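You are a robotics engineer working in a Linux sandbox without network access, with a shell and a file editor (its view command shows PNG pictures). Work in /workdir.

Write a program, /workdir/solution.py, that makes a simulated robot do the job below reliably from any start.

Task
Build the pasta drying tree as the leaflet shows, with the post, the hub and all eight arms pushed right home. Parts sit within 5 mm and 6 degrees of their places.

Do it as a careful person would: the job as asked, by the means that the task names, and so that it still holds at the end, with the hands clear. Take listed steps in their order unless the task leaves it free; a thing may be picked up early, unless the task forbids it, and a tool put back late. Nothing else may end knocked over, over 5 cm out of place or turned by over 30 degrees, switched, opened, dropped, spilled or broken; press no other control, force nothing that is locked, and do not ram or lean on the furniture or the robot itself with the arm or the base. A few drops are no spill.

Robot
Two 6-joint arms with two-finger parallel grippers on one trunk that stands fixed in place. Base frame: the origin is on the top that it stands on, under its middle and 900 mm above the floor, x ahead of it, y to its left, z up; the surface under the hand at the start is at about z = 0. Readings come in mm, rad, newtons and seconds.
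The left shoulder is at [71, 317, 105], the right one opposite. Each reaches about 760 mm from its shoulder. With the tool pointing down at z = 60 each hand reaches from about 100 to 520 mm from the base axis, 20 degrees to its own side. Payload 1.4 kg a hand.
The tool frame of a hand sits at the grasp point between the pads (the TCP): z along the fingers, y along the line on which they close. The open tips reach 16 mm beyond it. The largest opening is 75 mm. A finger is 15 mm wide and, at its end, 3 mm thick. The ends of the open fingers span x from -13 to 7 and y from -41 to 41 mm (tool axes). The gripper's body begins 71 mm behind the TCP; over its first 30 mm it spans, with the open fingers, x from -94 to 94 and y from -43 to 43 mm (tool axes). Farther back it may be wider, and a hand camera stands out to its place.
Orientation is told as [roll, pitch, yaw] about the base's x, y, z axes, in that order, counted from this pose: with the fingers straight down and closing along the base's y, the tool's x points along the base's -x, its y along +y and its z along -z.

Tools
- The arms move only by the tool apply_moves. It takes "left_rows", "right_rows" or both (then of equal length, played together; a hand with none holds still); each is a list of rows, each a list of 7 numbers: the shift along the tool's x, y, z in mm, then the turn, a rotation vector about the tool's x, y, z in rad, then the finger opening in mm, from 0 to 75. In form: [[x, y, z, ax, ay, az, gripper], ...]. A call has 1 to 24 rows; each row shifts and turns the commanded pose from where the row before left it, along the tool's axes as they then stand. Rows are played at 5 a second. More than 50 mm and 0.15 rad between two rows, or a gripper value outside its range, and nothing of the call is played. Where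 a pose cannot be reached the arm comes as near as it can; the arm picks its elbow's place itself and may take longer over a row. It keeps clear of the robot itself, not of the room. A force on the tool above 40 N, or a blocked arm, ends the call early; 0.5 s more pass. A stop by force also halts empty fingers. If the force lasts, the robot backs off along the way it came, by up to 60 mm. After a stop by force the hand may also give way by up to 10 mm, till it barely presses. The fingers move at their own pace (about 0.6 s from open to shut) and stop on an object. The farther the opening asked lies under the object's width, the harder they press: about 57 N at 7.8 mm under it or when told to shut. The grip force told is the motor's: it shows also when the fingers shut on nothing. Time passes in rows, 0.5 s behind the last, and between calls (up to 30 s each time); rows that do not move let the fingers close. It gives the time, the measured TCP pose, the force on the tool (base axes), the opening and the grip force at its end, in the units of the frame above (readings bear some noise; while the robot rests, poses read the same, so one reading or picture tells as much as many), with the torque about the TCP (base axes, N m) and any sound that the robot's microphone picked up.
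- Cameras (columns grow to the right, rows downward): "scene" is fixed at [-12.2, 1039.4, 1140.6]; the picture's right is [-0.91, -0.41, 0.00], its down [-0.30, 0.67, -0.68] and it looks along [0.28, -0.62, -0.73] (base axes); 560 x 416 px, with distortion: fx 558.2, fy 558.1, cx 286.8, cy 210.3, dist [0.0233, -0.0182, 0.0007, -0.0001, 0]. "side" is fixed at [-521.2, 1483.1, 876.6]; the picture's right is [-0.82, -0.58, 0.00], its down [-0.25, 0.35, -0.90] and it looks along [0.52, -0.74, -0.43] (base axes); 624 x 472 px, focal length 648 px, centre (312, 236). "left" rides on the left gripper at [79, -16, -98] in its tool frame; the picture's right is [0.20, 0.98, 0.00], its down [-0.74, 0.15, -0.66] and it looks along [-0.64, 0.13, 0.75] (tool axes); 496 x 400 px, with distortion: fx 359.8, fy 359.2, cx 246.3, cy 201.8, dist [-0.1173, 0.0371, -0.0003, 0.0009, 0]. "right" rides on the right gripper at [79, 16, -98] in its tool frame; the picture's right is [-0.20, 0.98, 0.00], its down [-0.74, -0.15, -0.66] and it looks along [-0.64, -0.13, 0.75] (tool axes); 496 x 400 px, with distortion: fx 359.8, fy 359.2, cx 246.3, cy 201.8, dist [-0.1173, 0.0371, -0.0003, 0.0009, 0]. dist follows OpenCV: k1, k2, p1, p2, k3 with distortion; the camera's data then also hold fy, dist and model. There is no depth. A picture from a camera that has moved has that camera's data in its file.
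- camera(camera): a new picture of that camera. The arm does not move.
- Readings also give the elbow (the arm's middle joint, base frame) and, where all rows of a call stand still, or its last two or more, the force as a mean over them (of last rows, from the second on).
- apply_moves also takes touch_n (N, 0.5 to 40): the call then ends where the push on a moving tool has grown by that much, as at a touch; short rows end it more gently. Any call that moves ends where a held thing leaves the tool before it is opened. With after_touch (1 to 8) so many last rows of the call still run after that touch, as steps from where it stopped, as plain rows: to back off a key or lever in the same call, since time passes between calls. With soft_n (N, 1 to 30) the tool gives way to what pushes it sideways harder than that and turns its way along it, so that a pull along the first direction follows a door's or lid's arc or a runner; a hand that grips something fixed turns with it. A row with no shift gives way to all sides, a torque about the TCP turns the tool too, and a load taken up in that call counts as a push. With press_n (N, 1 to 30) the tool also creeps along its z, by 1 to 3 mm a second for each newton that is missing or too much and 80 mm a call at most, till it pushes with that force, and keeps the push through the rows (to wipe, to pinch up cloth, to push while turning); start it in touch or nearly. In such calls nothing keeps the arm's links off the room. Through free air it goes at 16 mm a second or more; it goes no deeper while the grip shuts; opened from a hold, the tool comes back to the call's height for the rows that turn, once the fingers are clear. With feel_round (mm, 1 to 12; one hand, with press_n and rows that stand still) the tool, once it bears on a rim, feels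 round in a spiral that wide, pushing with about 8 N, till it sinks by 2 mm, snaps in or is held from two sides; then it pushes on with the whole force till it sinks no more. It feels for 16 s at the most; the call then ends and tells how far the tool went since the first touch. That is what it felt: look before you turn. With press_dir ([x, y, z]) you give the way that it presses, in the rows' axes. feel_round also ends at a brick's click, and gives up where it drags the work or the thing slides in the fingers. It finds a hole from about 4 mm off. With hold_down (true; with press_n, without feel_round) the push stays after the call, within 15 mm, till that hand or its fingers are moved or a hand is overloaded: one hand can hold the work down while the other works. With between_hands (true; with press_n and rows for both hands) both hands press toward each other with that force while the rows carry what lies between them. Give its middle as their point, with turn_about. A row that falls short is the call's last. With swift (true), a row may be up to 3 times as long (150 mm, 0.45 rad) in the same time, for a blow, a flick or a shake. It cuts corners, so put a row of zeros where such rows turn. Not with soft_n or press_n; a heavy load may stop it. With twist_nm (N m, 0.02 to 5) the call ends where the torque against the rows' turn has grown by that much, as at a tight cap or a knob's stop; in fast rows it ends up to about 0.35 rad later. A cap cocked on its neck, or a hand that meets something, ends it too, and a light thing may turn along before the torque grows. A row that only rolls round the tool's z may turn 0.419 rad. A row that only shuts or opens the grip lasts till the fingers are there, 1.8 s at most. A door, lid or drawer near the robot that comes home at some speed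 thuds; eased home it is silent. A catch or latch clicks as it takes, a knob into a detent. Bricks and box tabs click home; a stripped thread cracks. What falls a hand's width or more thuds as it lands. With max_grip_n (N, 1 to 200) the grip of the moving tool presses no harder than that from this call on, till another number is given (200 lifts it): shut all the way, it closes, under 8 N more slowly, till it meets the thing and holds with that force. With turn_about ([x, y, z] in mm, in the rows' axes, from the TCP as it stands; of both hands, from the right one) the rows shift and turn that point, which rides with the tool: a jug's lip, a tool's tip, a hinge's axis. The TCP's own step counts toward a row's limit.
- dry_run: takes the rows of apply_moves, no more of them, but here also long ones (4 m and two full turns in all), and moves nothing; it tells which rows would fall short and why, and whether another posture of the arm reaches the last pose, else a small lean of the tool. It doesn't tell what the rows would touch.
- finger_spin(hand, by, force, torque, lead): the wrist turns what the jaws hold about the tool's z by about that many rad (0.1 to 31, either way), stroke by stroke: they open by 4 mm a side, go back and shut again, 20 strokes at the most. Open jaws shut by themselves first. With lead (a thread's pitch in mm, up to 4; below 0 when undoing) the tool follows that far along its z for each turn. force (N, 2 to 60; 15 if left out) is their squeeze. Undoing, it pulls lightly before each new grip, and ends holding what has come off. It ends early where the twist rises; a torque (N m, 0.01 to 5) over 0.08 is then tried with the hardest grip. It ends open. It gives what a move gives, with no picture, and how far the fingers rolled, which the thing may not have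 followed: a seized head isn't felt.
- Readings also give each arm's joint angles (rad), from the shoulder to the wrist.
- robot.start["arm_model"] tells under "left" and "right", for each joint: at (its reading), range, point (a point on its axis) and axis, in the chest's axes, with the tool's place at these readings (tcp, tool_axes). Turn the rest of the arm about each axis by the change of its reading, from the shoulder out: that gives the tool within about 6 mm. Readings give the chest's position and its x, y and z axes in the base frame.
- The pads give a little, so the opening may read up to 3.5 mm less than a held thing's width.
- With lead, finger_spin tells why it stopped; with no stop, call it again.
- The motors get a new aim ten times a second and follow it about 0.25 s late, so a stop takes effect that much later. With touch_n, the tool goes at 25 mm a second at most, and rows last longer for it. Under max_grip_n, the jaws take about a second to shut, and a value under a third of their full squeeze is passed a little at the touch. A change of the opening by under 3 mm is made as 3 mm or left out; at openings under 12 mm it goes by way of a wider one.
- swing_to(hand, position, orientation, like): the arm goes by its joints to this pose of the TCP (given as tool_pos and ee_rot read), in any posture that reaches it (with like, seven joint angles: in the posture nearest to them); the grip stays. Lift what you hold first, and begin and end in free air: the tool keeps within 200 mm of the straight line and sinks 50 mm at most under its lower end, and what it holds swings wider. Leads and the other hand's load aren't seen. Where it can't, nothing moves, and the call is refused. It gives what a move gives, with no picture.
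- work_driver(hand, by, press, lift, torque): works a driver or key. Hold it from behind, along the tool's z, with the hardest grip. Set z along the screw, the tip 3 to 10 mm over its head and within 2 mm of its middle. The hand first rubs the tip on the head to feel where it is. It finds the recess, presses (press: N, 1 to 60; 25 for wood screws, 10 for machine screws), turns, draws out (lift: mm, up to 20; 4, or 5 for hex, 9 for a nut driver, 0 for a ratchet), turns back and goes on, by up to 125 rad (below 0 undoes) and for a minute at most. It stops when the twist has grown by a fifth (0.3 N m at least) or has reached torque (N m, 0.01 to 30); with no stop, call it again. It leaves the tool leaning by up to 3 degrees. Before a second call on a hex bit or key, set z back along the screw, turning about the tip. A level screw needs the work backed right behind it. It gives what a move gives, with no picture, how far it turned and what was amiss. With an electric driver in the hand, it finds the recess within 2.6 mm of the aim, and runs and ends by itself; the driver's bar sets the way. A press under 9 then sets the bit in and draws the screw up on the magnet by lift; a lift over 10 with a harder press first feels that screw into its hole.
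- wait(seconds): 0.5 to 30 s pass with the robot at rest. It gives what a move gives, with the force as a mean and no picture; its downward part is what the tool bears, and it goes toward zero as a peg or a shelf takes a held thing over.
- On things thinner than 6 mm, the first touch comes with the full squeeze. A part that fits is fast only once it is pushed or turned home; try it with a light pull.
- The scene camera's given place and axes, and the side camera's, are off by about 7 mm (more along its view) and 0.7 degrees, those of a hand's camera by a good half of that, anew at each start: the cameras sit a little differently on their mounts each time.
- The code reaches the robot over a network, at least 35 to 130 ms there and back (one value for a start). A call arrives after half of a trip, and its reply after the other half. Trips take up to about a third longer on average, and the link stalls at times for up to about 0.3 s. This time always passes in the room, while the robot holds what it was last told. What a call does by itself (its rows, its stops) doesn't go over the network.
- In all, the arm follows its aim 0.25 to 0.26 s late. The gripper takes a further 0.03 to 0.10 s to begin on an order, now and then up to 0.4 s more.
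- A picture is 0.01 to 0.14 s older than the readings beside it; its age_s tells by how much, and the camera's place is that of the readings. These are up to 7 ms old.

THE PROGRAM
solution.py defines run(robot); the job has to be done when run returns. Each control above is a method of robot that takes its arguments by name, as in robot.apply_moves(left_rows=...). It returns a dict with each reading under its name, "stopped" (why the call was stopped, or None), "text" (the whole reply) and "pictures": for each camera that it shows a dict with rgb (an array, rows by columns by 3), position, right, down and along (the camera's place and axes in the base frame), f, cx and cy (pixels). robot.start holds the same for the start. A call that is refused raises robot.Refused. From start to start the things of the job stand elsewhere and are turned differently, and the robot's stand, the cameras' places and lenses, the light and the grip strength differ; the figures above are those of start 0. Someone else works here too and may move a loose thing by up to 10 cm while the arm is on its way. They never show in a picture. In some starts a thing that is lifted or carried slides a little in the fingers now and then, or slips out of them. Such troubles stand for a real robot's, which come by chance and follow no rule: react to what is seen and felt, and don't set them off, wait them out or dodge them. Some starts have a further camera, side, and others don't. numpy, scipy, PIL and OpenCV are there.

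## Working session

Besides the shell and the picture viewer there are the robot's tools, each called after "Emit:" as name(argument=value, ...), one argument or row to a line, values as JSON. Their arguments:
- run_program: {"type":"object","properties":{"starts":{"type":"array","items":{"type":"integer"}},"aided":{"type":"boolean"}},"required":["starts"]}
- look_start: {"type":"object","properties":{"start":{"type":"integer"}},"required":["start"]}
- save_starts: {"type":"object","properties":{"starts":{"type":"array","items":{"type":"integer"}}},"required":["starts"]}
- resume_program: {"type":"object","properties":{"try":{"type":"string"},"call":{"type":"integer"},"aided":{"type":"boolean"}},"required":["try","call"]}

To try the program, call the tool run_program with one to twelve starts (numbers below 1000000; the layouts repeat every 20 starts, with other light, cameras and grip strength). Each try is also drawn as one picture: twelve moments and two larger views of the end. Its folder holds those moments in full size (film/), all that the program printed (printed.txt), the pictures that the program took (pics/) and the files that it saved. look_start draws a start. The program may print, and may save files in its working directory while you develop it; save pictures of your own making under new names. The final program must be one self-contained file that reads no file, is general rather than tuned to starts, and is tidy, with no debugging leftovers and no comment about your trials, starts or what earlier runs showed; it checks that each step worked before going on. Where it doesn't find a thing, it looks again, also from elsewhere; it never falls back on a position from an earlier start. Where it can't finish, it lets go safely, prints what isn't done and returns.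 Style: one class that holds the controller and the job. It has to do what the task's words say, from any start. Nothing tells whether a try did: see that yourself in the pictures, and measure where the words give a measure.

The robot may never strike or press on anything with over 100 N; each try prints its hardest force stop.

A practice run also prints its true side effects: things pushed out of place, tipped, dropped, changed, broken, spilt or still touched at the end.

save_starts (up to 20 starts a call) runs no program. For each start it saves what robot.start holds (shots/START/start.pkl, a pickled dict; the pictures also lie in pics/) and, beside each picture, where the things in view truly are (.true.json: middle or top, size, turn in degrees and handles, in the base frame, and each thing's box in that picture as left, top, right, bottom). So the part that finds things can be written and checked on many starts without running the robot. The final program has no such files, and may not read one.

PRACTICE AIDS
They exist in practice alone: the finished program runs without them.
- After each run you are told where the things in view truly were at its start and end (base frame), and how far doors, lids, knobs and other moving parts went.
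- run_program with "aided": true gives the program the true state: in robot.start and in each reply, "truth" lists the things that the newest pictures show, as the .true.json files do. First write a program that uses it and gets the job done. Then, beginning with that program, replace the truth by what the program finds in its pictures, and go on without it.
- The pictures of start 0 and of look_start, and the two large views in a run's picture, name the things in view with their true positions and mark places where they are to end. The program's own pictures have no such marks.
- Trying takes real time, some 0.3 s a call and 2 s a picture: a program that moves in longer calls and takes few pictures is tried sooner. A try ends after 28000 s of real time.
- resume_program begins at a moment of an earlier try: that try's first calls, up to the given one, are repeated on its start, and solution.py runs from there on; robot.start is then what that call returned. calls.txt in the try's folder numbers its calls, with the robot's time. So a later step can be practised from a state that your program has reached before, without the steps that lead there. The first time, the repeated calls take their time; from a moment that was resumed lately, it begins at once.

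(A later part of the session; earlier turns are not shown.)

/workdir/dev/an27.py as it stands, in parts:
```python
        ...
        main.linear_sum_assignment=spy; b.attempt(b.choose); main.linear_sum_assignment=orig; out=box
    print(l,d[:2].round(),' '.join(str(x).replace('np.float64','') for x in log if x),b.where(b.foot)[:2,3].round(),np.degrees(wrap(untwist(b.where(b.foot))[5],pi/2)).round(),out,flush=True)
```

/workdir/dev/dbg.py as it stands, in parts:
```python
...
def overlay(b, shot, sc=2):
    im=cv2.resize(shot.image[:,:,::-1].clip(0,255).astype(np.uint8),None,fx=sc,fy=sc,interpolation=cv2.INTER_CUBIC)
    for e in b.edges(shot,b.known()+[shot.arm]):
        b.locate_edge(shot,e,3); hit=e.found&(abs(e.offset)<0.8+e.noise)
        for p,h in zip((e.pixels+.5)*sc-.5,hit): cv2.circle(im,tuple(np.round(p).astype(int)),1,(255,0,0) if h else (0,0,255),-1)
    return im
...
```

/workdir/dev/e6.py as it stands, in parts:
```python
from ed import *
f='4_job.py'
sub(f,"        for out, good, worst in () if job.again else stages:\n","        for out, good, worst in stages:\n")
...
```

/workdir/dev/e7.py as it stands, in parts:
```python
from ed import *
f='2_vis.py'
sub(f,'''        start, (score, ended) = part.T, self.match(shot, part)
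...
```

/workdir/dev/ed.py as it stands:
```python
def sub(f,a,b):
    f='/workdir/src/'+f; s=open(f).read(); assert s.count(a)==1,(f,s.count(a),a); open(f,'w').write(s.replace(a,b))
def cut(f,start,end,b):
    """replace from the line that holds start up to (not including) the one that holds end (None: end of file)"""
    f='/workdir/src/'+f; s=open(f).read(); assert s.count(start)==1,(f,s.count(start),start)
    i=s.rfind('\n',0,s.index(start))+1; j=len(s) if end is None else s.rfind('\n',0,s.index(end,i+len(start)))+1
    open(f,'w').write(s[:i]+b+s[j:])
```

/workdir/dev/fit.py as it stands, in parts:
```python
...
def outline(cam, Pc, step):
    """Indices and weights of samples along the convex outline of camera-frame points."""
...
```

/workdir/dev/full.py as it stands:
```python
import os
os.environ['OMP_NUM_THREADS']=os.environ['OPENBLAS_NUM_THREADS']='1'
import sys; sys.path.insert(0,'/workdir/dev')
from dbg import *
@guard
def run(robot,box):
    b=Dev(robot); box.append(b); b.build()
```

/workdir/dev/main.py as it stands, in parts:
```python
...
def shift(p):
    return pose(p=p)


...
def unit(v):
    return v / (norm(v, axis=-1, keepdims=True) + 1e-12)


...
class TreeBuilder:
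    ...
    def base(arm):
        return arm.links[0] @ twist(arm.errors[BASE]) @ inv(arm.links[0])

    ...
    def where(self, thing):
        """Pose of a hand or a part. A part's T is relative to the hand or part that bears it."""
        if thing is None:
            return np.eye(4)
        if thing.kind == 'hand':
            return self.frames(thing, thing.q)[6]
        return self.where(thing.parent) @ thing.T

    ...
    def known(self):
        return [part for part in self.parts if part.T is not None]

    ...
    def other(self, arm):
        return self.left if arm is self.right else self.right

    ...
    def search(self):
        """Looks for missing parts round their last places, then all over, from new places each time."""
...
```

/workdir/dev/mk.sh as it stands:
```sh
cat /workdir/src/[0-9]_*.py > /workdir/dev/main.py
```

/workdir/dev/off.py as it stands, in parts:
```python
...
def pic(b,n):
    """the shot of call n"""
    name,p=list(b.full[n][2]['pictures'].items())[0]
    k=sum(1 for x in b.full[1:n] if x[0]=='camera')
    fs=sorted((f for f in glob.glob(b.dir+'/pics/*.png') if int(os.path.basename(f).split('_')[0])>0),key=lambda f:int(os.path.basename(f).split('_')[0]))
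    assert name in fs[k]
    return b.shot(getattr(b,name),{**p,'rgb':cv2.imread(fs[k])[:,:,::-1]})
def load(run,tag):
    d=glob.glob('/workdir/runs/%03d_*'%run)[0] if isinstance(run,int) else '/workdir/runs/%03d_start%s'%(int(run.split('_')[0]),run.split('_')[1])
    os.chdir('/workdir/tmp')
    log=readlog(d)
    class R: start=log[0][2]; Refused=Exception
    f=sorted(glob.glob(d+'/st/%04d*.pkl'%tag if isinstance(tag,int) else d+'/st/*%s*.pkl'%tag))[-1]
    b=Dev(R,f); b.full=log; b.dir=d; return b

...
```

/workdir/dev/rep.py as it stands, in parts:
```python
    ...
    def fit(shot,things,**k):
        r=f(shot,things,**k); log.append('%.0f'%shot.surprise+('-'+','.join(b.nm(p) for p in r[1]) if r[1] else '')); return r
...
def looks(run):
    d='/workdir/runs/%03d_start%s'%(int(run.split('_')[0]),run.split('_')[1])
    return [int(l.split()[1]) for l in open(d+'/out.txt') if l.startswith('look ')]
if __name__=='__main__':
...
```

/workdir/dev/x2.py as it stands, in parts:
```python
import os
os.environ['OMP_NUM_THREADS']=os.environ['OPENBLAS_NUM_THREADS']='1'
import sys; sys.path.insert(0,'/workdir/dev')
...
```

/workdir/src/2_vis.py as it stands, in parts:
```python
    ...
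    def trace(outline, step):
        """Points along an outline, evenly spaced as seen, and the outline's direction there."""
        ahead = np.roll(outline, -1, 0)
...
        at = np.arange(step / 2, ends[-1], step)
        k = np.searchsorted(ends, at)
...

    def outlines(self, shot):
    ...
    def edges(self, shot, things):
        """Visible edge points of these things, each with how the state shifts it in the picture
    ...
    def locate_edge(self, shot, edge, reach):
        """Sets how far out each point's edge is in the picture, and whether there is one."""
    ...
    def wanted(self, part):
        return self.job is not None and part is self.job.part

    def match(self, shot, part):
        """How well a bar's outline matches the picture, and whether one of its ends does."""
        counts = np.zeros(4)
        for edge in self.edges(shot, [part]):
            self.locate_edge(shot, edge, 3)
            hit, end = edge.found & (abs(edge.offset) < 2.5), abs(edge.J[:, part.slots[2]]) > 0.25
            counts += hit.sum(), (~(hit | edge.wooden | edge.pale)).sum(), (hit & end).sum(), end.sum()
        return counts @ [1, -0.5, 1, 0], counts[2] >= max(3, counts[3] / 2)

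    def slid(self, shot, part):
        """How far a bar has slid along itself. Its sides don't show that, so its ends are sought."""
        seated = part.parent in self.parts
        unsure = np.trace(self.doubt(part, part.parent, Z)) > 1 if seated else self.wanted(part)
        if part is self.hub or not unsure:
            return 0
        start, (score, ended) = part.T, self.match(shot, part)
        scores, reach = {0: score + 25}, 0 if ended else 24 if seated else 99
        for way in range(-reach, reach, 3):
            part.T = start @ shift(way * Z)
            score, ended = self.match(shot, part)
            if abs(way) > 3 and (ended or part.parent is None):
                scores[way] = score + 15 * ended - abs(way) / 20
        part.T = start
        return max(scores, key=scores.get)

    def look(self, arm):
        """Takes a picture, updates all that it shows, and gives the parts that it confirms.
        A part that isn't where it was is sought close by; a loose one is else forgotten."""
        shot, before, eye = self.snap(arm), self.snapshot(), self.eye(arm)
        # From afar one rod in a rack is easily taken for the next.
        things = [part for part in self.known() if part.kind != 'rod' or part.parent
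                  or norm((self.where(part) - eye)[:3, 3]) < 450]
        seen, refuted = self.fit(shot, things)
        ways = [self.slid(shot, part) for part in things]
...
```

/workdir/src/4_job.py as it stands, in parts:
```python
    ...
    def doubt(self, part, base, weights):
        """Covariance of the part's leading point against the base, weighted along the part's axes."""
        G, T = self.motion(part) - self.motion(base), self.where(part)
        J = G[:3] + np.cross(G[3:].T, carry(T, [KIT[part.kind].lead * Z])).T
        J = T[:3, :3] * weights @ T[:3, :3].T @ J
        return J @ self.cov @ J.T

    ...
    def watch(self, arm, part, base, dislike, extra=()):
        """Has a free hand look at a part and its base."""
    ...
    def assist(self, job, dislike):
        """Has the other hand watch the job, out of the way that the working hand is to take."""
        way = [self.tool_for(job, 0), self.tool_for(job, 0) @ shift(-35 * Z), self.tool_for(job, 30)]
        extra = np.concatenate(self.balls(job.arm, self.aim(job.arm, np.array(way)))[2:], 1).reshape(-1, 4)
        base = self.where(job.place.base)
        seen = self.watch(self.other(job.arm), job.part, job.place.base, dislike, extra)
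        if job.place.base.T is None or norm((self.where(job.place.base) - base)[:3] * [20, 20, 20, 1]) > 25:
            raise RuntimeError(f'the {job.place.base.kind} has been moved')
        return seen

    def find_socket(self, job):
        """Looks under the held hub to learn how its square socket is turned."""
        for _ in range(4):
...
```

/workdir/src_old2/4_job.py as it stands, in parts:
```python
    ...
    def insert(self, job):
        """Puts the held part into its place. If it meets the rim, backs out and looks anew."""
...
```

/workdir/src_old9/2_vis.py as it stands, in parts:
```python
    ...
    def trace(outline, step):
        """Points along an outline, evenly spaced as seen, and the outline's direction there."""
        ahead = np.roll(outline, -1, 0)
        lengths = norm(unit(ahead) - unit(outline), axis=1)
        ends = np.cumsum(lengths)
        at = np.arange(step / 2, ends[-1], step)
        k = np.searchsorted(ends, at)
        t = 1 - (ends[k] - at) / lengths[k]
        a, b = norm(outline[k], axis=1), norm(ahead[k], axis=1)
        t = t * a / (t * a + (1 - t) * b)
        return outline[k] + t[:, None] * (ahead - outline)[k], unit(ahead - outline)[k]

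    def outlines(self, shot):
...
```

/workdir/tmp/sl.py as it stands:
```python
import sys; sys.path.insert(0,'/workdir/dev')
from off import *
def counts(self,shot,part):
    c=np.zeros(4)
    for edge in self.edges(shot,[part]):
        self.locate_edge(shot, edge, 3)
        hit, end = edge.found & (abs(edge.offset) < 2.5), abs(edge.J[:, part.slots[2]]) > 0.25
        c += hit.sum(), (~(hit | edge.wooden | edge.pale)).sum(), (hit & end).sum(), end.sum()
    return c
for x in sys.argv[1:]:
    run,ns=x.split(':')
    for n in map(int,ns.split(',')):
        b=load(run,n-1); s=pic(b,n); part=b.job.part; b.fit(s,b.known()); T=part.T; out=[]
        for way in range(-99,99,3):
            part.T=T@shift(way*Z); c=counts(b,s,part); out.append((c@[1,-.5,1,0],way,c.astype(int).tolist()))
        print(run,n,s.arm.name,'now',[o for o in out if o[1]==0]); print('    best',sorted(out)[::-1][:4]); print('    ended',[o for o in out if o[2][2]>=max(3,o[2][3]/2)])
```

```bash
cd /workdir/dev; python - <<'E'
from ed import *
f='2_vis.py'
sub(f,'''        lengths = norm(unit(ahead) - unit(outline), axis=1)
        ends = np.cumsum(lengths)
        at = np.arange(step / 2, ends[-1], step)
        k = np.searchsorted(ends, at)
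        t = 1 - (ends[k] - at) / lengths[k]
        a, b = norm(outline[k], axis=1), norm(ahead[k], axis=1)
        t = t * a / (t * a + (1 - t) * b)
        return outline[k] + t[:, None] * (ahead - outline)[k], unit(ahead - outline)[k]
''','''        angles = 2 * np.arcsin(norm(unit(ahead) - unit(outline), axis=1) / 2)
        ends = np.cumsum(angles)
        at = np.arange(step / 2, ends[-1], step)
        k = np.searchsorted(ends, at)
        a = norm(outline[k], axis=1) * np.sin(at - ends[k] + angles[k])
        b = norm(ahead[k], axis=1) * np.sin(ends[k] - at)
        return outline[k] + (a / (a + b))[:, None] * (ahead - outline)[k], unit(ahead - outline)[k]
''')
E
sh mk.sh; cd ..; python tmp/sl.py 051_113:31,36,38,44,46,49,51 >tmp/a.txt & python tmp/sl.py 051_132:36,40,42,44,46,48,64,83 > tmp/b.txt; wait; cat tmp/a.txt tmp/b.txt | sed 's/np.float64//g'
```

```text
051_113 31 right now [((75.0), 0, [75, 0, 0, 0])]
    best [((75.0), 72, [75, 0, 0, 0]), ((75.0), 66, [75, 0, 0, 0]), ((75.0), 63, [75, 0, 0, 0]), ((75.0), 51, [75, 0, 0, 0])]
    ended []
051_113 36 left now [((40.5), 0, [39, 1, 2, 8])]
    best [((62.5), -48, [63, 1, 0, 0]), ((62.0), -57, [62, 0, 0, 0]), ((61.5), -84, [62, 1, 0, 0]), ((61.5), -96, [62, 1, 0, 0])]
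    ended []
051_113 38 left now [((38.5), 0, [42, 7, 0, 7])]
    best [((62.5), -78, [61, 1, 2, 9]), ((61.5), -75, [60, 1, 2, 9]), ((56.5), -72, [58, 3, 0, 8]), ((54.5), -51, [58, 7, 0, 1])]
    ended []
051_113 44 left now [((28.0), 0, [28, 0, 0, 9])]
    best [((42.0), -54, [42, 0, 0, 0]), ((42.0), -63, [42, 0, 0, 0]), ((42.0), -99, [42, 0, 0, 0]), ((38.0), -60, [38, 0, 0, 0])]
    ended []
051_113 46 left now [((16.0), 0, [16, 0, 0, 9])]
    best [((31.0), -57, [31, 0, 0, 0]), ((31.0), -60, [31, 0, 0, 0]), ((31.0), -72, [31, 0, 0, 0]), ((31.0), -84, [31, 0, 0, 0])]
    ended []
051_113 49 left now [((20.5), 0, [19, 1, 2, 13])]
    best [((63.5), -75, [63, 1, 1, 6]), ((63.0), -78, [62, 0, 1, 6]), ((60.5), -72, [61, 1, 0, 5]), ((60.5), -81, [61, 1, 0, 5])]
    ended []
051_113 51 left now [((8.0), 0, [7, 0, 1, 1])]
    best [((26.0), -72, [20, 0, 6, 6]), ((23.0), -75, [19, 0, 4, 6]), ((22.0), -69, [18, 0, 4, 6]), ((18.5), -66, [16, 1, 3, 5])]
    ended [((23.0), -75, [19, 0, 4, 6]), ((26.0), -72, [20, 0, 6, 6]), ((22.0), -69, [18, 0, 4, 6]), ((18.5), -66, [16, 1, 3, 5])]
051_132 36 right now [((79.0), 0, [79, 0, 0, 0])]
    best [((81.0), 42, [81, 0, 0, 0]), ((81.0), 24, [81, 0, 0, 0]), ((81.0), 12, [81, 0, 0, 0]), ((81.0), -6, [81, 0, 0, 0])]
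    ended []
051_132 40 left now [((17.0), 0, [17, 0, 0, 12])]
    best [((42.0), -57, [42, 0, 0, 0]), ((42.0), -63, [42, 0, 0, 0]), ((41.0), -66, [41, 0, 0, 0]), ((41.0), -78, [41, 0, 0, 0])]
    ended []
051_132 42 left now [((12.0), 0, [12, 0, 0, 5])]
    best [((30.0), -63, [30, 0, 0, 0]), ((29.0), -60, [29, 0, 0, 0]), ((29.0), -81, [29, 0, 0, 0]), ((29.0), -96, [29, 0, 0, 0])]
    ended []
051_132 44 left now [((16.5), 0, [17, 1, 0, 1])]
    best [((25.0), -81, [27, 4, 0, 0]), ((25.0), -84, [27, 4, 0, 0]), ((25.0), -87, [27, 4, 0, 0]), ((24.0), -60, [25, 4, 1, 1])]
    ended []
051_132 46 left now [((21.5), 0, [20, 1, 2, 7])]
    best [((33.0), -48, [33, 0, 0, 0]), ((32.5), -21, [32, 1, 1, 2]), ((32.0), -24, [31, 0, 1, 1]), ((32.0), -27, [31, 0, 1, 1])]
    ended [((28.0), -9, [25, 0, 3, 4])]
051_132 48 left now [((14.0), 0, [14, 0, 0, 0])]
    best [((23.0), -54, [23, 0, 0, 0]), ((23.0), -57, [23, 0, 0, 0]), ((23.0), -60, [23, 0, 0, 0]), ((23.0), -63, [23, 0, 0, 0])]
    ended []
051_132 64 left now [((68.5), 0, [70, 5, 1, 10])]
    best [((82.0), -27, [83, 2, 0, 1]), ((82.0), -36, [83, 2, 0, 0]), ((82.0), -57, [83, 2, 0, 0]), ((82.0), -69, [80, 0, 2, 3])]
    ended []
051_132 83 left now [((13.0), 0, [12, 0, 1, 9])]
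    best [((27.0), -51, [22, 0, 5, 6]), ((25.0), -45, [21, 0, 4, 5]), ((24.0), -48, [21, 0, 3, 5]), ((20.0), -60, [20, 0, 0, 6])]
    ended [((27.0), -51, [22, 0, 5, 6]), ((24.0), -48, [21, 0, 3, 5]), ((25.0), -45, [21, 0, 4, 5])]
```

```bash
cd /workdir; cat > tmp/sl2.py <<'E'
import os; os.environ['OMP_NUM_THREADS']=os.environ['OPENBLAS_NUM_THREADS']='1'
import sys; sys.path.insert(0,'/workdir/dev')
from off import *
import off
from rep import looks
from functools import lru_cache
off.readlog=lru_cache(2)(off.readlog)
def counts(self,shot,part):
    c=np.zeros(4)
    for edge in self.edges(shot,[part]):
        self.locate_edge(shot, edge, 3)
        hit, end = edge.found & (abs(edge.offset) < 2.5), abs(edge.J[:, part.slots[2]]) > 0.25
        c += hit.sum(), (~(hit | edge.wooden | edge.pale)).sum(), (hit & end).sum(), end.sum()
    return c
runs=[os.path.basename(d).replace('start','') for d in sorted(glob.glob('/workdir/runs/04[124579]_*')+glob.glob('/workdir/runs/051_*'))[::-1] if os.path.exists(d+'/out.txt')]
for run in runs[int(sys.argv[1])::2]:
    for n in looks(run):
        try: b=load(run,n-1)
        except Exception as e: continue
        if b.places[0].part: break
        if not b.job or b.job.part is not b.post or b.post.T is None: continue
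        try:
            s=pic(b,n); part=b.post; b.fit(s,b.known())
        except Exception as e: print('err',run,n,e); continue
        T=part.T; c0=counts(b,s,part); out=[]
        if c0[2]>=max(3,c0[3]/2): print(run,n,s.arm.name,'held' if part.parent else 'loose','ENDED',flush=True); continue
        for way in range(-99,99,6):
            part.T=T@shift(way*Z); c=counts(b,s,part); out.append((float((c-c0)@[1,-.5,1,0]),way,c.astype(int).tolist()))
        e=[o for o in out if o[2][2]>=max(3,o[2][3]/2) and abs(o[1])>3]
        print(run,n,s.arm.name,('own' if part.parent is s.arm else 'other') if part.parent else 'loose','now',c0.astype(int).tolist(),'best',max(out),'ended',max(e) if e else None,flush=True)
E
timeout 570 python tmp/sl2.py 0 >tmp/a.txt 2>&1 & timeout 570 python tmp/sl2.py 1 > tmp/b.txt 2>&1; wait; cat tmp/a.txt tmp/b.txt > tmp/sl2.txt; wc -l tmp/sl2.txt; cut -d' ' -f1 tmp/sl2.txt | uniq | wc -l; awk '{print $4,$5}' tmp/sl2.txt | sort | uniq -c; python - <<'E'
import re
for l in open('/workdir/tmp/sl2.txt'):
    m=re.search(r'best \((-?[\d.]+).*ended (\((-?[\d.]+))?',l)
    if m and (float(m[1])>7 or m[3] and float(m[3])>4): print(l.strip())
E
```

```text
556 tmp/sl2.txt
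50
    166 held ENDED
     88 loose ENDED
     34 loose now
    123 other now
    145 own now
051_132 40 left other now [17, 0, 0, 12] best (25.0, -57, [42, 0, 0, 0]) ended None
051_132 42 left other now [12, 0, 0, 5] best (18.0, -63, [30, 0, 0, 0]) ended None
051_132 44 left other now [17, 1, 0, 1] best (8.5, -81, [27, 4, 0, 0]) ended None
051_132 46 left other now [20, 1, 2, 7] best (11.0, -21, [32, 1, 1, 2]) ended (6.5, -9, [25, 0, 3, 4])
051_132 48 left other now [14, 0, 0, 0] best (9.0, -57, [23, 0, 0, 0]) ended None
051_132 64 left other now [70, 5, 1, 10] best (13.5, -27, [83, 2, 0, 1]) ended None
051_132 66 left other now [10, 3, 0, 4] best (17.0, -69, [26, 1, 0, 0]) ended None
051_132 71 left other now [19, 1, 1, 9] best (23.5, -57, [42, 0, 1, 6]) ended None
051_132 74 left other now [0, 34, 0, 0] best (10.0, -99, [0, 14, 0, 14]) ended None
051_132 81 left other now [0, 0, 0, 11] best (10.0, -33, [9, 0, 1, 2]) ended None
051_132 83 left other now [12, 0, 1, 9] best (14.0, -51, [22, 0, 5, 6]) ended (14.0, -51, [22, 0, 5, 6])
051_132 135 right other now [51, 0, 2, 2] best (10.0, -3, [59, 0, 4, 4]) ended None
049_138 35 left loose now [0, 81, 0, 10] best (13.0, -99, [0, 55, 0, 15]) ended None
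045_118 45 right other now [66, 1, 0, 0] best (9.5, 21, [73, 0, 2, 2]) ended None
045_116 24 right loose now [0, 59, 0, 10] best (20.0, -99, [0, 19, 0, 14]) ended None
045_116 26 right loose now [125, 1, 0, 10] best (9.5, 75, [134, 0, 0, 0]) ended None
045_116 35 left other now [37, 20, 0, 3] best (40.0, 27, [57, 0, 10, 10]) ended (40.0, 27, [57, 0, 10, 10])
042_114 24 right loose now [80, 25, 0, 8] best (24.5, -57, [95, 8, 1, 9]) ended None
042_103 39 left other now [0, 50, 0, 1] best (25.5, 87, [5, 9, 0, 8]) ended None
041_116 40 left other now [78, 3, 0, 1] best (13.0, 33, [90, 1, 0, 0]) ended (10.5, 57, [85, 2, 3, 5])
041_114 42 right own now [63, 0, 0, 0] best (9.0, 3, [72, 0, 0, 0]) ended None
041_103 26 right loose now [0, 93, 0, 10] best (32.0, -99, [0, 29, 0, 11]) ended None
051_113 36 left other now [39, 1, 2, 8] best (21.5, -57, [62, 0, 0, 0]) ended None
051_113 38 left other now [42, 7, 0, 7] best (23.0, -75, [60, 1, 2, 9]) ended None
051_113 44 left other now [28, 0, 0, 9] best (14.0, -63, [42, 0, 0, 0]) ended None
051_113 46 left other now [16, 0, 0, 9] best (15.0, -57, [31, 0, 0, 0]) ended None
051_113 49 left other now [19, 1, 2, 13] best (43.0, -75, [63, 1, 1, 6]) ended None
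051_113 51 left other now [7, 0, 1, 1] best (15.0, -75, [19, 0, 4, 6]) ended (15.0, -75, [19, 0, 4, 6])
051_113 67 left other now [4, 0, 4, 9] best (7.5, -3, [9, 1, 7, 9]) ended None
049_132 55 right own now [41, 1, 0, 0] best (8.5, 39, [49, 0, 0, 0]) ended None
049_132 145 right own now [49, 1, 0, 0] best (9.5, 45, [58, 0, 0, 0]) ended None
049_132 155 right own now [42, 2, 0, 0] best (8.0, 21, [50, 2, 0, 0]) ended None
049_128 93 right own now [65, 0, 0, 0] best (10.0, -15, [75, 0, 0, 0]) ended None
042_113 24 right loose now [115, 0, 0, 10] best (47.0, 87, [162, 0, 0, 0]) ended None
042_113 28 right loose now [100, 28, 0, 10] best (26.0, -33, [117, 10, 0, 10]) ended None
042_113 41 right own now [50, 0, 0, 0] best (8.0, 69, [58, 0, 0, 0]) ended None
042_110 47 right other now [92, 3, 0, 1] best (9.0, -3, [100, 3, 1, 1]) ended (-3.0, 39, [88, 7, 3, 3])
042_105 30 left loose now [0, 91, 0, 9] best (22.5, -99, [0, 46, 0, 14]) ended None
041_113 35 right own now [56, 0, 0, 0] best (7.0, 21, [63, 0, 0, 0]) ended (5.5, 81, [58, 1, 4, 6])
041_105 48 left loose now [68, 40, 0, 9] best (34.0, -51, [84, 8, 2, 10]) ended None
041_105 50 left loose now [97, 36, 0, 8] best (55.0, -51, [122, 0, 12, 12]) ended (55.0, -51, [122, 0, 12, 12])
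041_105 55 left own now [69, 27, 0, 9] best (24.5, -51, [80, 6, 3, 11]) ended None
041_105 57 left own now [68, 27, 0, 9] best (43.5, -51, [87, 0, 11, 11]) ended (43.5, -51, [87, 0, 11, 11])
041_105 61 right other now [12, 28, 0, 9] best (9.5, 75, [15, 17, 1, 7]) ended None
041_105 63 right other now [47, 0, 1, 3] best (11.0, -63, [59, 0, 0, 0]) ended None
041_105 66 right other now [41, 0, 0, 0] best (11.0, -27, [52, 0, 0, 0]) ended None
041_105 67 left own now [53, 27, 0, 11] best (14.5, -39, [59, 12, 1, 11]) ended None
```

```bash
cd /workdir/dev; python - <<'E'
from ed import *
f='2_vis.py'
cut(f,'    def match(self, shot, part):','    def look(self, arm):','''    def match(self, shot, part):
        """How well a bar's outline matches the picture, whether one of its ends does, and how
        many points speak against it."""
        hits = misses = end_hits = ends = 0
        for edge in self.edges(shot, [part]):
            self.locate_edge(shot, edge, 3)
            hit, end = edge.found & (abs(edge.offset) < 2.5), abs(edge.J[:, part.slots[2]]) > 0.25
            hits, misses = hits + hit.sum(), misses + (~(hit | edge.wooden | edge.pale)).sum()
            end_hits, ends = end_hits + (hit & end).sum(), ends + end.sum()
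        return hits + end_hits - misses / 2, end_hits >= max(3, ends / 2), misses + ends - end_hits

    def slid(self, shot, part):
        """How far a bar has slid along itself. Its sides don't show that, so its ends are sought."""
        seated = part.parent in self.parts
        unsure = np.trace(self.doubt(part, part.parent, Z)) > 1 if seated else self.wanted(part)
        if part is self.hub or not unsure:
            return 0
        start, (score, ended, against) = part.T, self.match(shot, part)
        if ended or against < 5:
            return 0
        scores = {0: max(score, 0) + 16}
        for way in range(-24, 25, 3) if seated else range(-99, 100, 3):
            part.T = start @ shift(way * Z)
            score, ended, _ = self.match(shot, part)
            if abs(way) > 3 and (ended or not seated):
                scores[way] = score + 6 * ended - abs(way) / 20
        part.T = start
        return max(scores, key=scores.get)

''')
f='4_job.py'
sub(f,'''        base = self.where(job.place.base)
        seen = self.watch(self.other(job.arm), job.part, job.place.base, dislike, extra)
''','''        base, held = self.where(job.place.base), job.part.T
        seen = self.watch(self.other(job.arm), job.part, job.place.base, dislike, extra)
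''')
sub(f,'''            raise RuntimeError(f'the {job.place.base.kind} has been moved')
        return seen
''','''            raise RuntimeError(f'the {job.place.base.kind} has been moved')
        if norm((job.part.T - held)[:3, 3]) > 20:
            raise RuntimeError(f'the {job.part.kind} sits elsewhere in the fingers')
        return seen
''')
E
sh mk.sh; cd ..; cat > tmp/sl3.py <<'E'
import os; os.environ['OMP_NUM_THREADS']=os.environ['OPENBLAS_NUM_THREADS']='1'
import sys; sys.path.insert(0,'/workdir/dev')
from off import *
import off
from rep import looks
from functools import lru_cache
off.readlog=lru_cache(2)(off.readlog)
runs=[os.path.basename(d).replace('start','') for p in sys.argv[2].split(',') for d in sorted(glob.glob('/workdir/runs/'+p+'*')) if os.path.exists(d+'/out.txt')]
for run in runs[int(sys.argv[1])::2]:
    d='/workdir/runs/%03d_start%s'%(int(run.split('_')[0]),run.split('_')[1]); old={}; last=''
    for l in open(d+'/out.txt'):
        if l.startswith('look ') and 'SLID' in last: old[int(l.split()[1])]=last.strip()
        last=l
    k=0
    for n in looks(run):
        try: b=load(run,n-1); s=pic(b,n)
        except Exception as e: continue
        eye=b.eye(s.arm)
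        things=[part for part in b.known() if part.kind != 'rod' or part.parent or norm((b.where(part) - eye)[:3, 3]) < 450]
        b.fit(s,things); k+=1
        w=[(b.parts.index(p),way,'seated' if p.parent in b.parts else 'held' if p.parent else 'loose') for p in things if (way:=b.slid(s,p))]
        if w or n in old: print(run,n,s.arm.name,'new',w,'old',old.get(n),flush=True)
    print(run,'done',k,flush=True)
E
(python tmp/sl3.py 0 051,049,047,045,044,042 >tmp/a.txt 2>&1 &  python tmp/sl3.py 1 051,049,047,045,044,042 > tmp/b.txt 2>&1; wait) ; cat tmp/a.txt tmp/b.txt
```

```text
Still running in the background as job /tmp/bash_jobs.1000/ed65b5a6602b (pid 15134).
```

```bash
cd /workdir; cat tmp/a.txt tmp/b.txt
```

```text
051_100 done 18
051_106 done 21
051_113 31 right new [] old SLID [(1, 78)]
051_113 36 left new [(1, -51, 'held')] old None
051_113 38 left new [(1, -75, 'held')] old None
051_113 49 left new [(1, -78, 'held')] old None
051_113 51 left new [] old SLID [(1, -72)]
051_113 done 122
051_116 done 16
051_128 done 20
051_62 done 19
049_128 728 left new [] old SLID [(10, 18)]
049_128 730 right new [(10, -18, 'seated')] old SLID [(10, -18)]
049_128 done 228
049_132 487 right new [] old SLID [(9, -6)]
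049_132 done 213
049_136 done 155
047_119 done 151
047_121 done 164
045_103 done 171
051_105 done 18
051_110 done 18
051_115 done 18
051_123 done 24
051_132 36 right new [] old SLID [(1, 63)]
051_132 40 left new [(1, -51, 'held')] old None
051_132 71 left new [(1, -57, 'held')] old None
051_132 83 left new [(1, -51, 'held')] old SLID [(1, -51)]
051_132 done 47
051_68 done 18
049_129 done 167
049_134 310 left new [(3, 12, 'seated')] old SLID [(3, 9)]
049_134 315 left new [] old SLID [(3, -9)]
049_134 done 155
049_138 done 183
047_120 done 166
047_122 done 169
045_110 516 right new [(7, -15, 'seated')] old SLID [(7, -15)]
045_110 done 184
045_116 35 left new [(1, 24, 'held')] old SLID [(1, 24)]
```

```bash
cd /workdir; cat tmp/a.txt tmp/b.txt | grep -E '^04[245]'
```

```text
045_103 done 171
045_115 done 145
045_117 done 152
044_101 347 left new [] old SLID [(8, 21)]
044_101 394 left new [(8, -12, 'seated')] old SLID [(8, -12)]
044_101 done 157
044_108 done 142
045_110 516 right new [(7, -15, 'seated')] old SLID [(7, -15)]
045_110 done 184
045_116 35 left new [(1, 24, 'held')] old SLID [(1, 24)]
045_116 done 169
045_118 313 left new [(3, 15, 'seated')] old SLID [(3, 15)]
045_118 done 159
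044_106 done 156
044_111 402 right new [(9, -6, 'held')] old None
044_111 done 150
042_103 done 133
```

```bash
cd /workdir; kill -- -$(cat /tmp/bash_jobs.1000/ed65b5a6602b/pid); sed -i 's/    for n in looks(run):/    for n in (old if len(sys.argv)>3 else looks(run)):/' tmp/sl3.py; python tmp/sl3.py 0 042 x > tmp/a2.txt 2>&1 & python tmp/sl3.py 1 042 x > tmp/b2.txt 2>&1; wait; cat tmp/a2.txt tmp/b2.txt | grep -v done; grep -A4 -B6 "^look 402" runs/044_start111/out.txt | cut -c1-170; grep -B3 -A6 "SLID" runs/042_start114/out.txt | grep -E "SLID|inspect|r[0-9]" | cut -c1-170 | head -30
```

```text
042_102 511 right new [] old SLID [(9, 9)]
042_110 375 right new [] old SLID [(8, 18)]
042_110 624 right new [(3, -6, 'seated')] old SLID [(3, -6)]
042_113 24 right new [(1, 57, 'loose')] old SLID [(1, 90)]
042_113 28 right new [(1, -36, 'loose')] old SLID [(1, -36)]
042_113 182 left new [(8, 18, 'held')] old SLID [(8, 18)]
042_113 225 left new [(6, 12, 'held')] old SLID [(6, 12)]
042_113 343 right new [(10, 18, 'held')] old SLID [(10, 18)]
042_113 391 right new [(9, -18, 'held')] old SLID [(9, -18)]
042_114 24 right new [(1, -54, 'loose')] old SLID [(1, -54)]
042_114 178 right new [] old SLID [(7, 9)]
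042_114 215 right new [(8, -15, 'held')] old SLID [(8, -15)]
042_114 258 left new [(9, 18, 'held')] old SLID [(9, 18)]
042_114 377 right new [(10, -18, 'held')] old SLID [(10, -18)]
look 392 r foot:1.3 post:1.2 rod8:0.6 rod9:4.5   | 10 1.0s
look 394 l hub:0.6 rod5:0.7 rod7:0.7 rod9:3.0   | 7 1.2s
   sight [ 0.87 -0.38 -0.31] 1 1.06 [-0.22 -0.96 55.38]
look 396 l post:0.8 hub:0.7 rod8:1.2 rod9:2.6   | 23 0.9s
   sight [ 0.05 -0.95 -0.31] 2 0.31 [ 1.64  1.27 53.89]
look 401 l post:0.3 hub:0.2 rod8:0.2 rod9:1.2   | 6 2.3s
look 402 r foot:0.3 post:0.4 rod7:0.3 rod8:0.4 rod9:0.0   | 1 2.5s
   ready [ 0.69 -0.34 25.58]
         hub [365. 200. 284.] yaw -97.0 tilt 0 | r130.4 dz3 az-52 tilt82
   lag [ 0.52  0.23 18.21] [3.84 1.72 8.53] True True
         hub [357. 207. 284.] yaw -97.0 tilt 2 | r118.1 dz2 az-51 tilt82
   SLID [(1, -54)]
   SLID [(7, 9)]
   SLID [(8, -15)]
   SLID [(9, 18)]
   SLID [(10, -18)]
```

```bash
cd /workdir; cat > tmp/sl4.py <<'E'
import sys; sys.path.insert(0,'/workdir/dev')
from off import *
ims=[]
for x in sys.argv[1:]:
    run,n,k=x.split(':'); n=int(n)
    b=load(run,n-1); s=pic(b,n); part=b.parts[int(k)]; eye=b.eye(s.arm)
    b.fit(s,[p for p in b.known() if p.kind != 'rod' or p.parent or norm((b.where(p) - eye)[:3, 3]) < 450]); T=part.T; out=[]
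    ims.append(overlay(b,s,1.5))
    for way in range(-24,25,3):
        part.T=T@shift(way*Z); c=b.match(s,part); out.append('%d:%.0f%s/%d'%(way,c[0],'E'*int(c[1]),c[2]))
    print(x,'held' if part.parent in b.arms else 'seated',' '.join(out))
ims+=[ims[0]*0]*(len(ims)%2); cv2.imwrite('/workdir/tmp/m.png',np.vstack([np.hstack(ims[k:k+2]) for k in range(0,len(ims),2)]))
E
python tmp/sl4.py 042_102:511:9 042_110:375:8 042_114:178:7 044_111:402:9
```

```text
042_102:511:9 seated -24:54/4 -21:52/4 -18:55/4 -15:56/4 -12:57/4 -9:58/4 -6:57/4 -3:60/3 0:64/4 3:66/5 6:75E/0 9:74E/1 12:70/4 15:63/4 18:65/6 21:62/7 24:62/9
042_110:375:8 seated -24:2/10 -21:3/9 -18:4/10 -15:5/10 -12:5/10 -9:6/10 -6:7/11 -3:9/12 0:10/11 3:9/12 6:13/12 9:11/13 12:10/15 15:16/18 18:28E/10 21:7/27 24:5/26
042_114:178:7 held -24:40/7 -21:44/7 -18:38/9 -15:44/7 -12:42/9 -9:44/8 -6:43/10 -3:47/10 0:51E/9 3:52/11 6:59E/6 9:64E/1 12:54E/7 15:38/15 18:39/13 21:36/14 24:31/15
044_111:402:9 held -24:7/16 -21:7/16 -18:8/17 -15:9/17 -12:8/16 -9:10/15 -6:30E/9 -3:18/17 0:12/25 3:22/20 6:8/34 9:8/33 12:6/33 15:7/27 18:8/15 21:7/14 24:6/18
```

View /workdir/tmp/m.png

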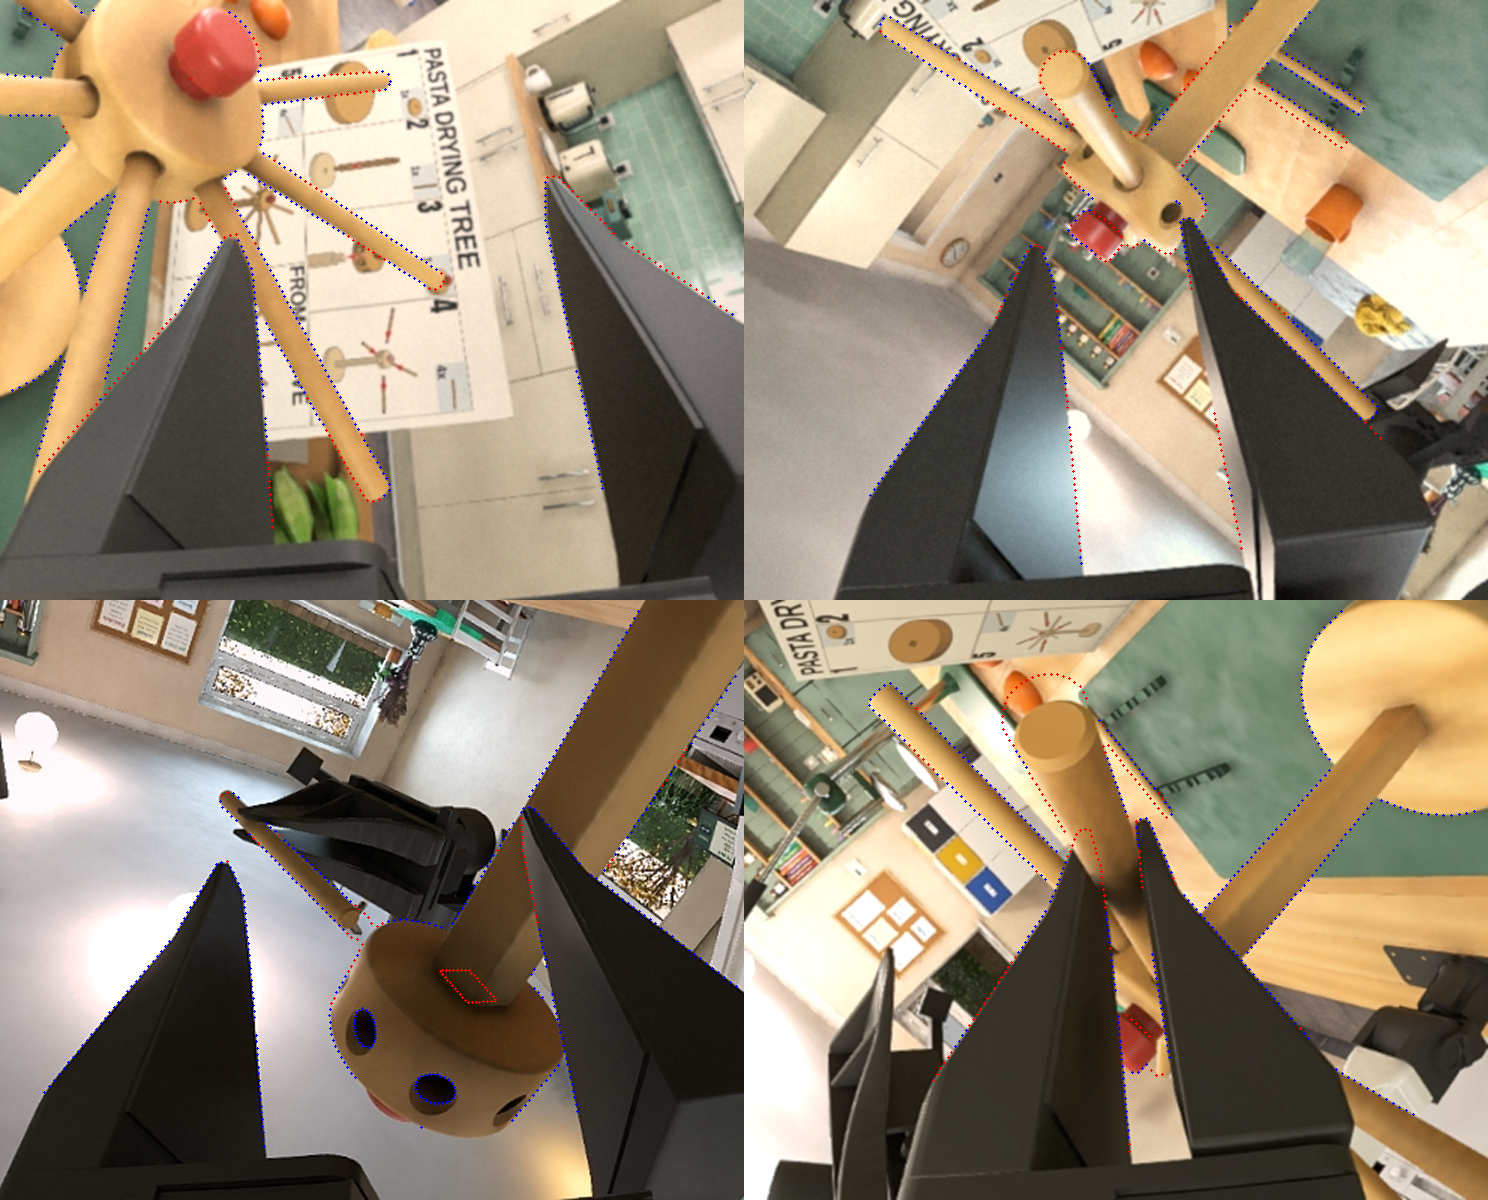

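```bash
cd /workdir/dev; python - <<'E'
from ed import *
sub('2_vis.py','if ended or against < 5:','if ended or against < 3:')
E
sh mk.sh; grep -c "against < 3" main.py; python -c "import main" && cp full.py ../solution.py
```

```text
1
```

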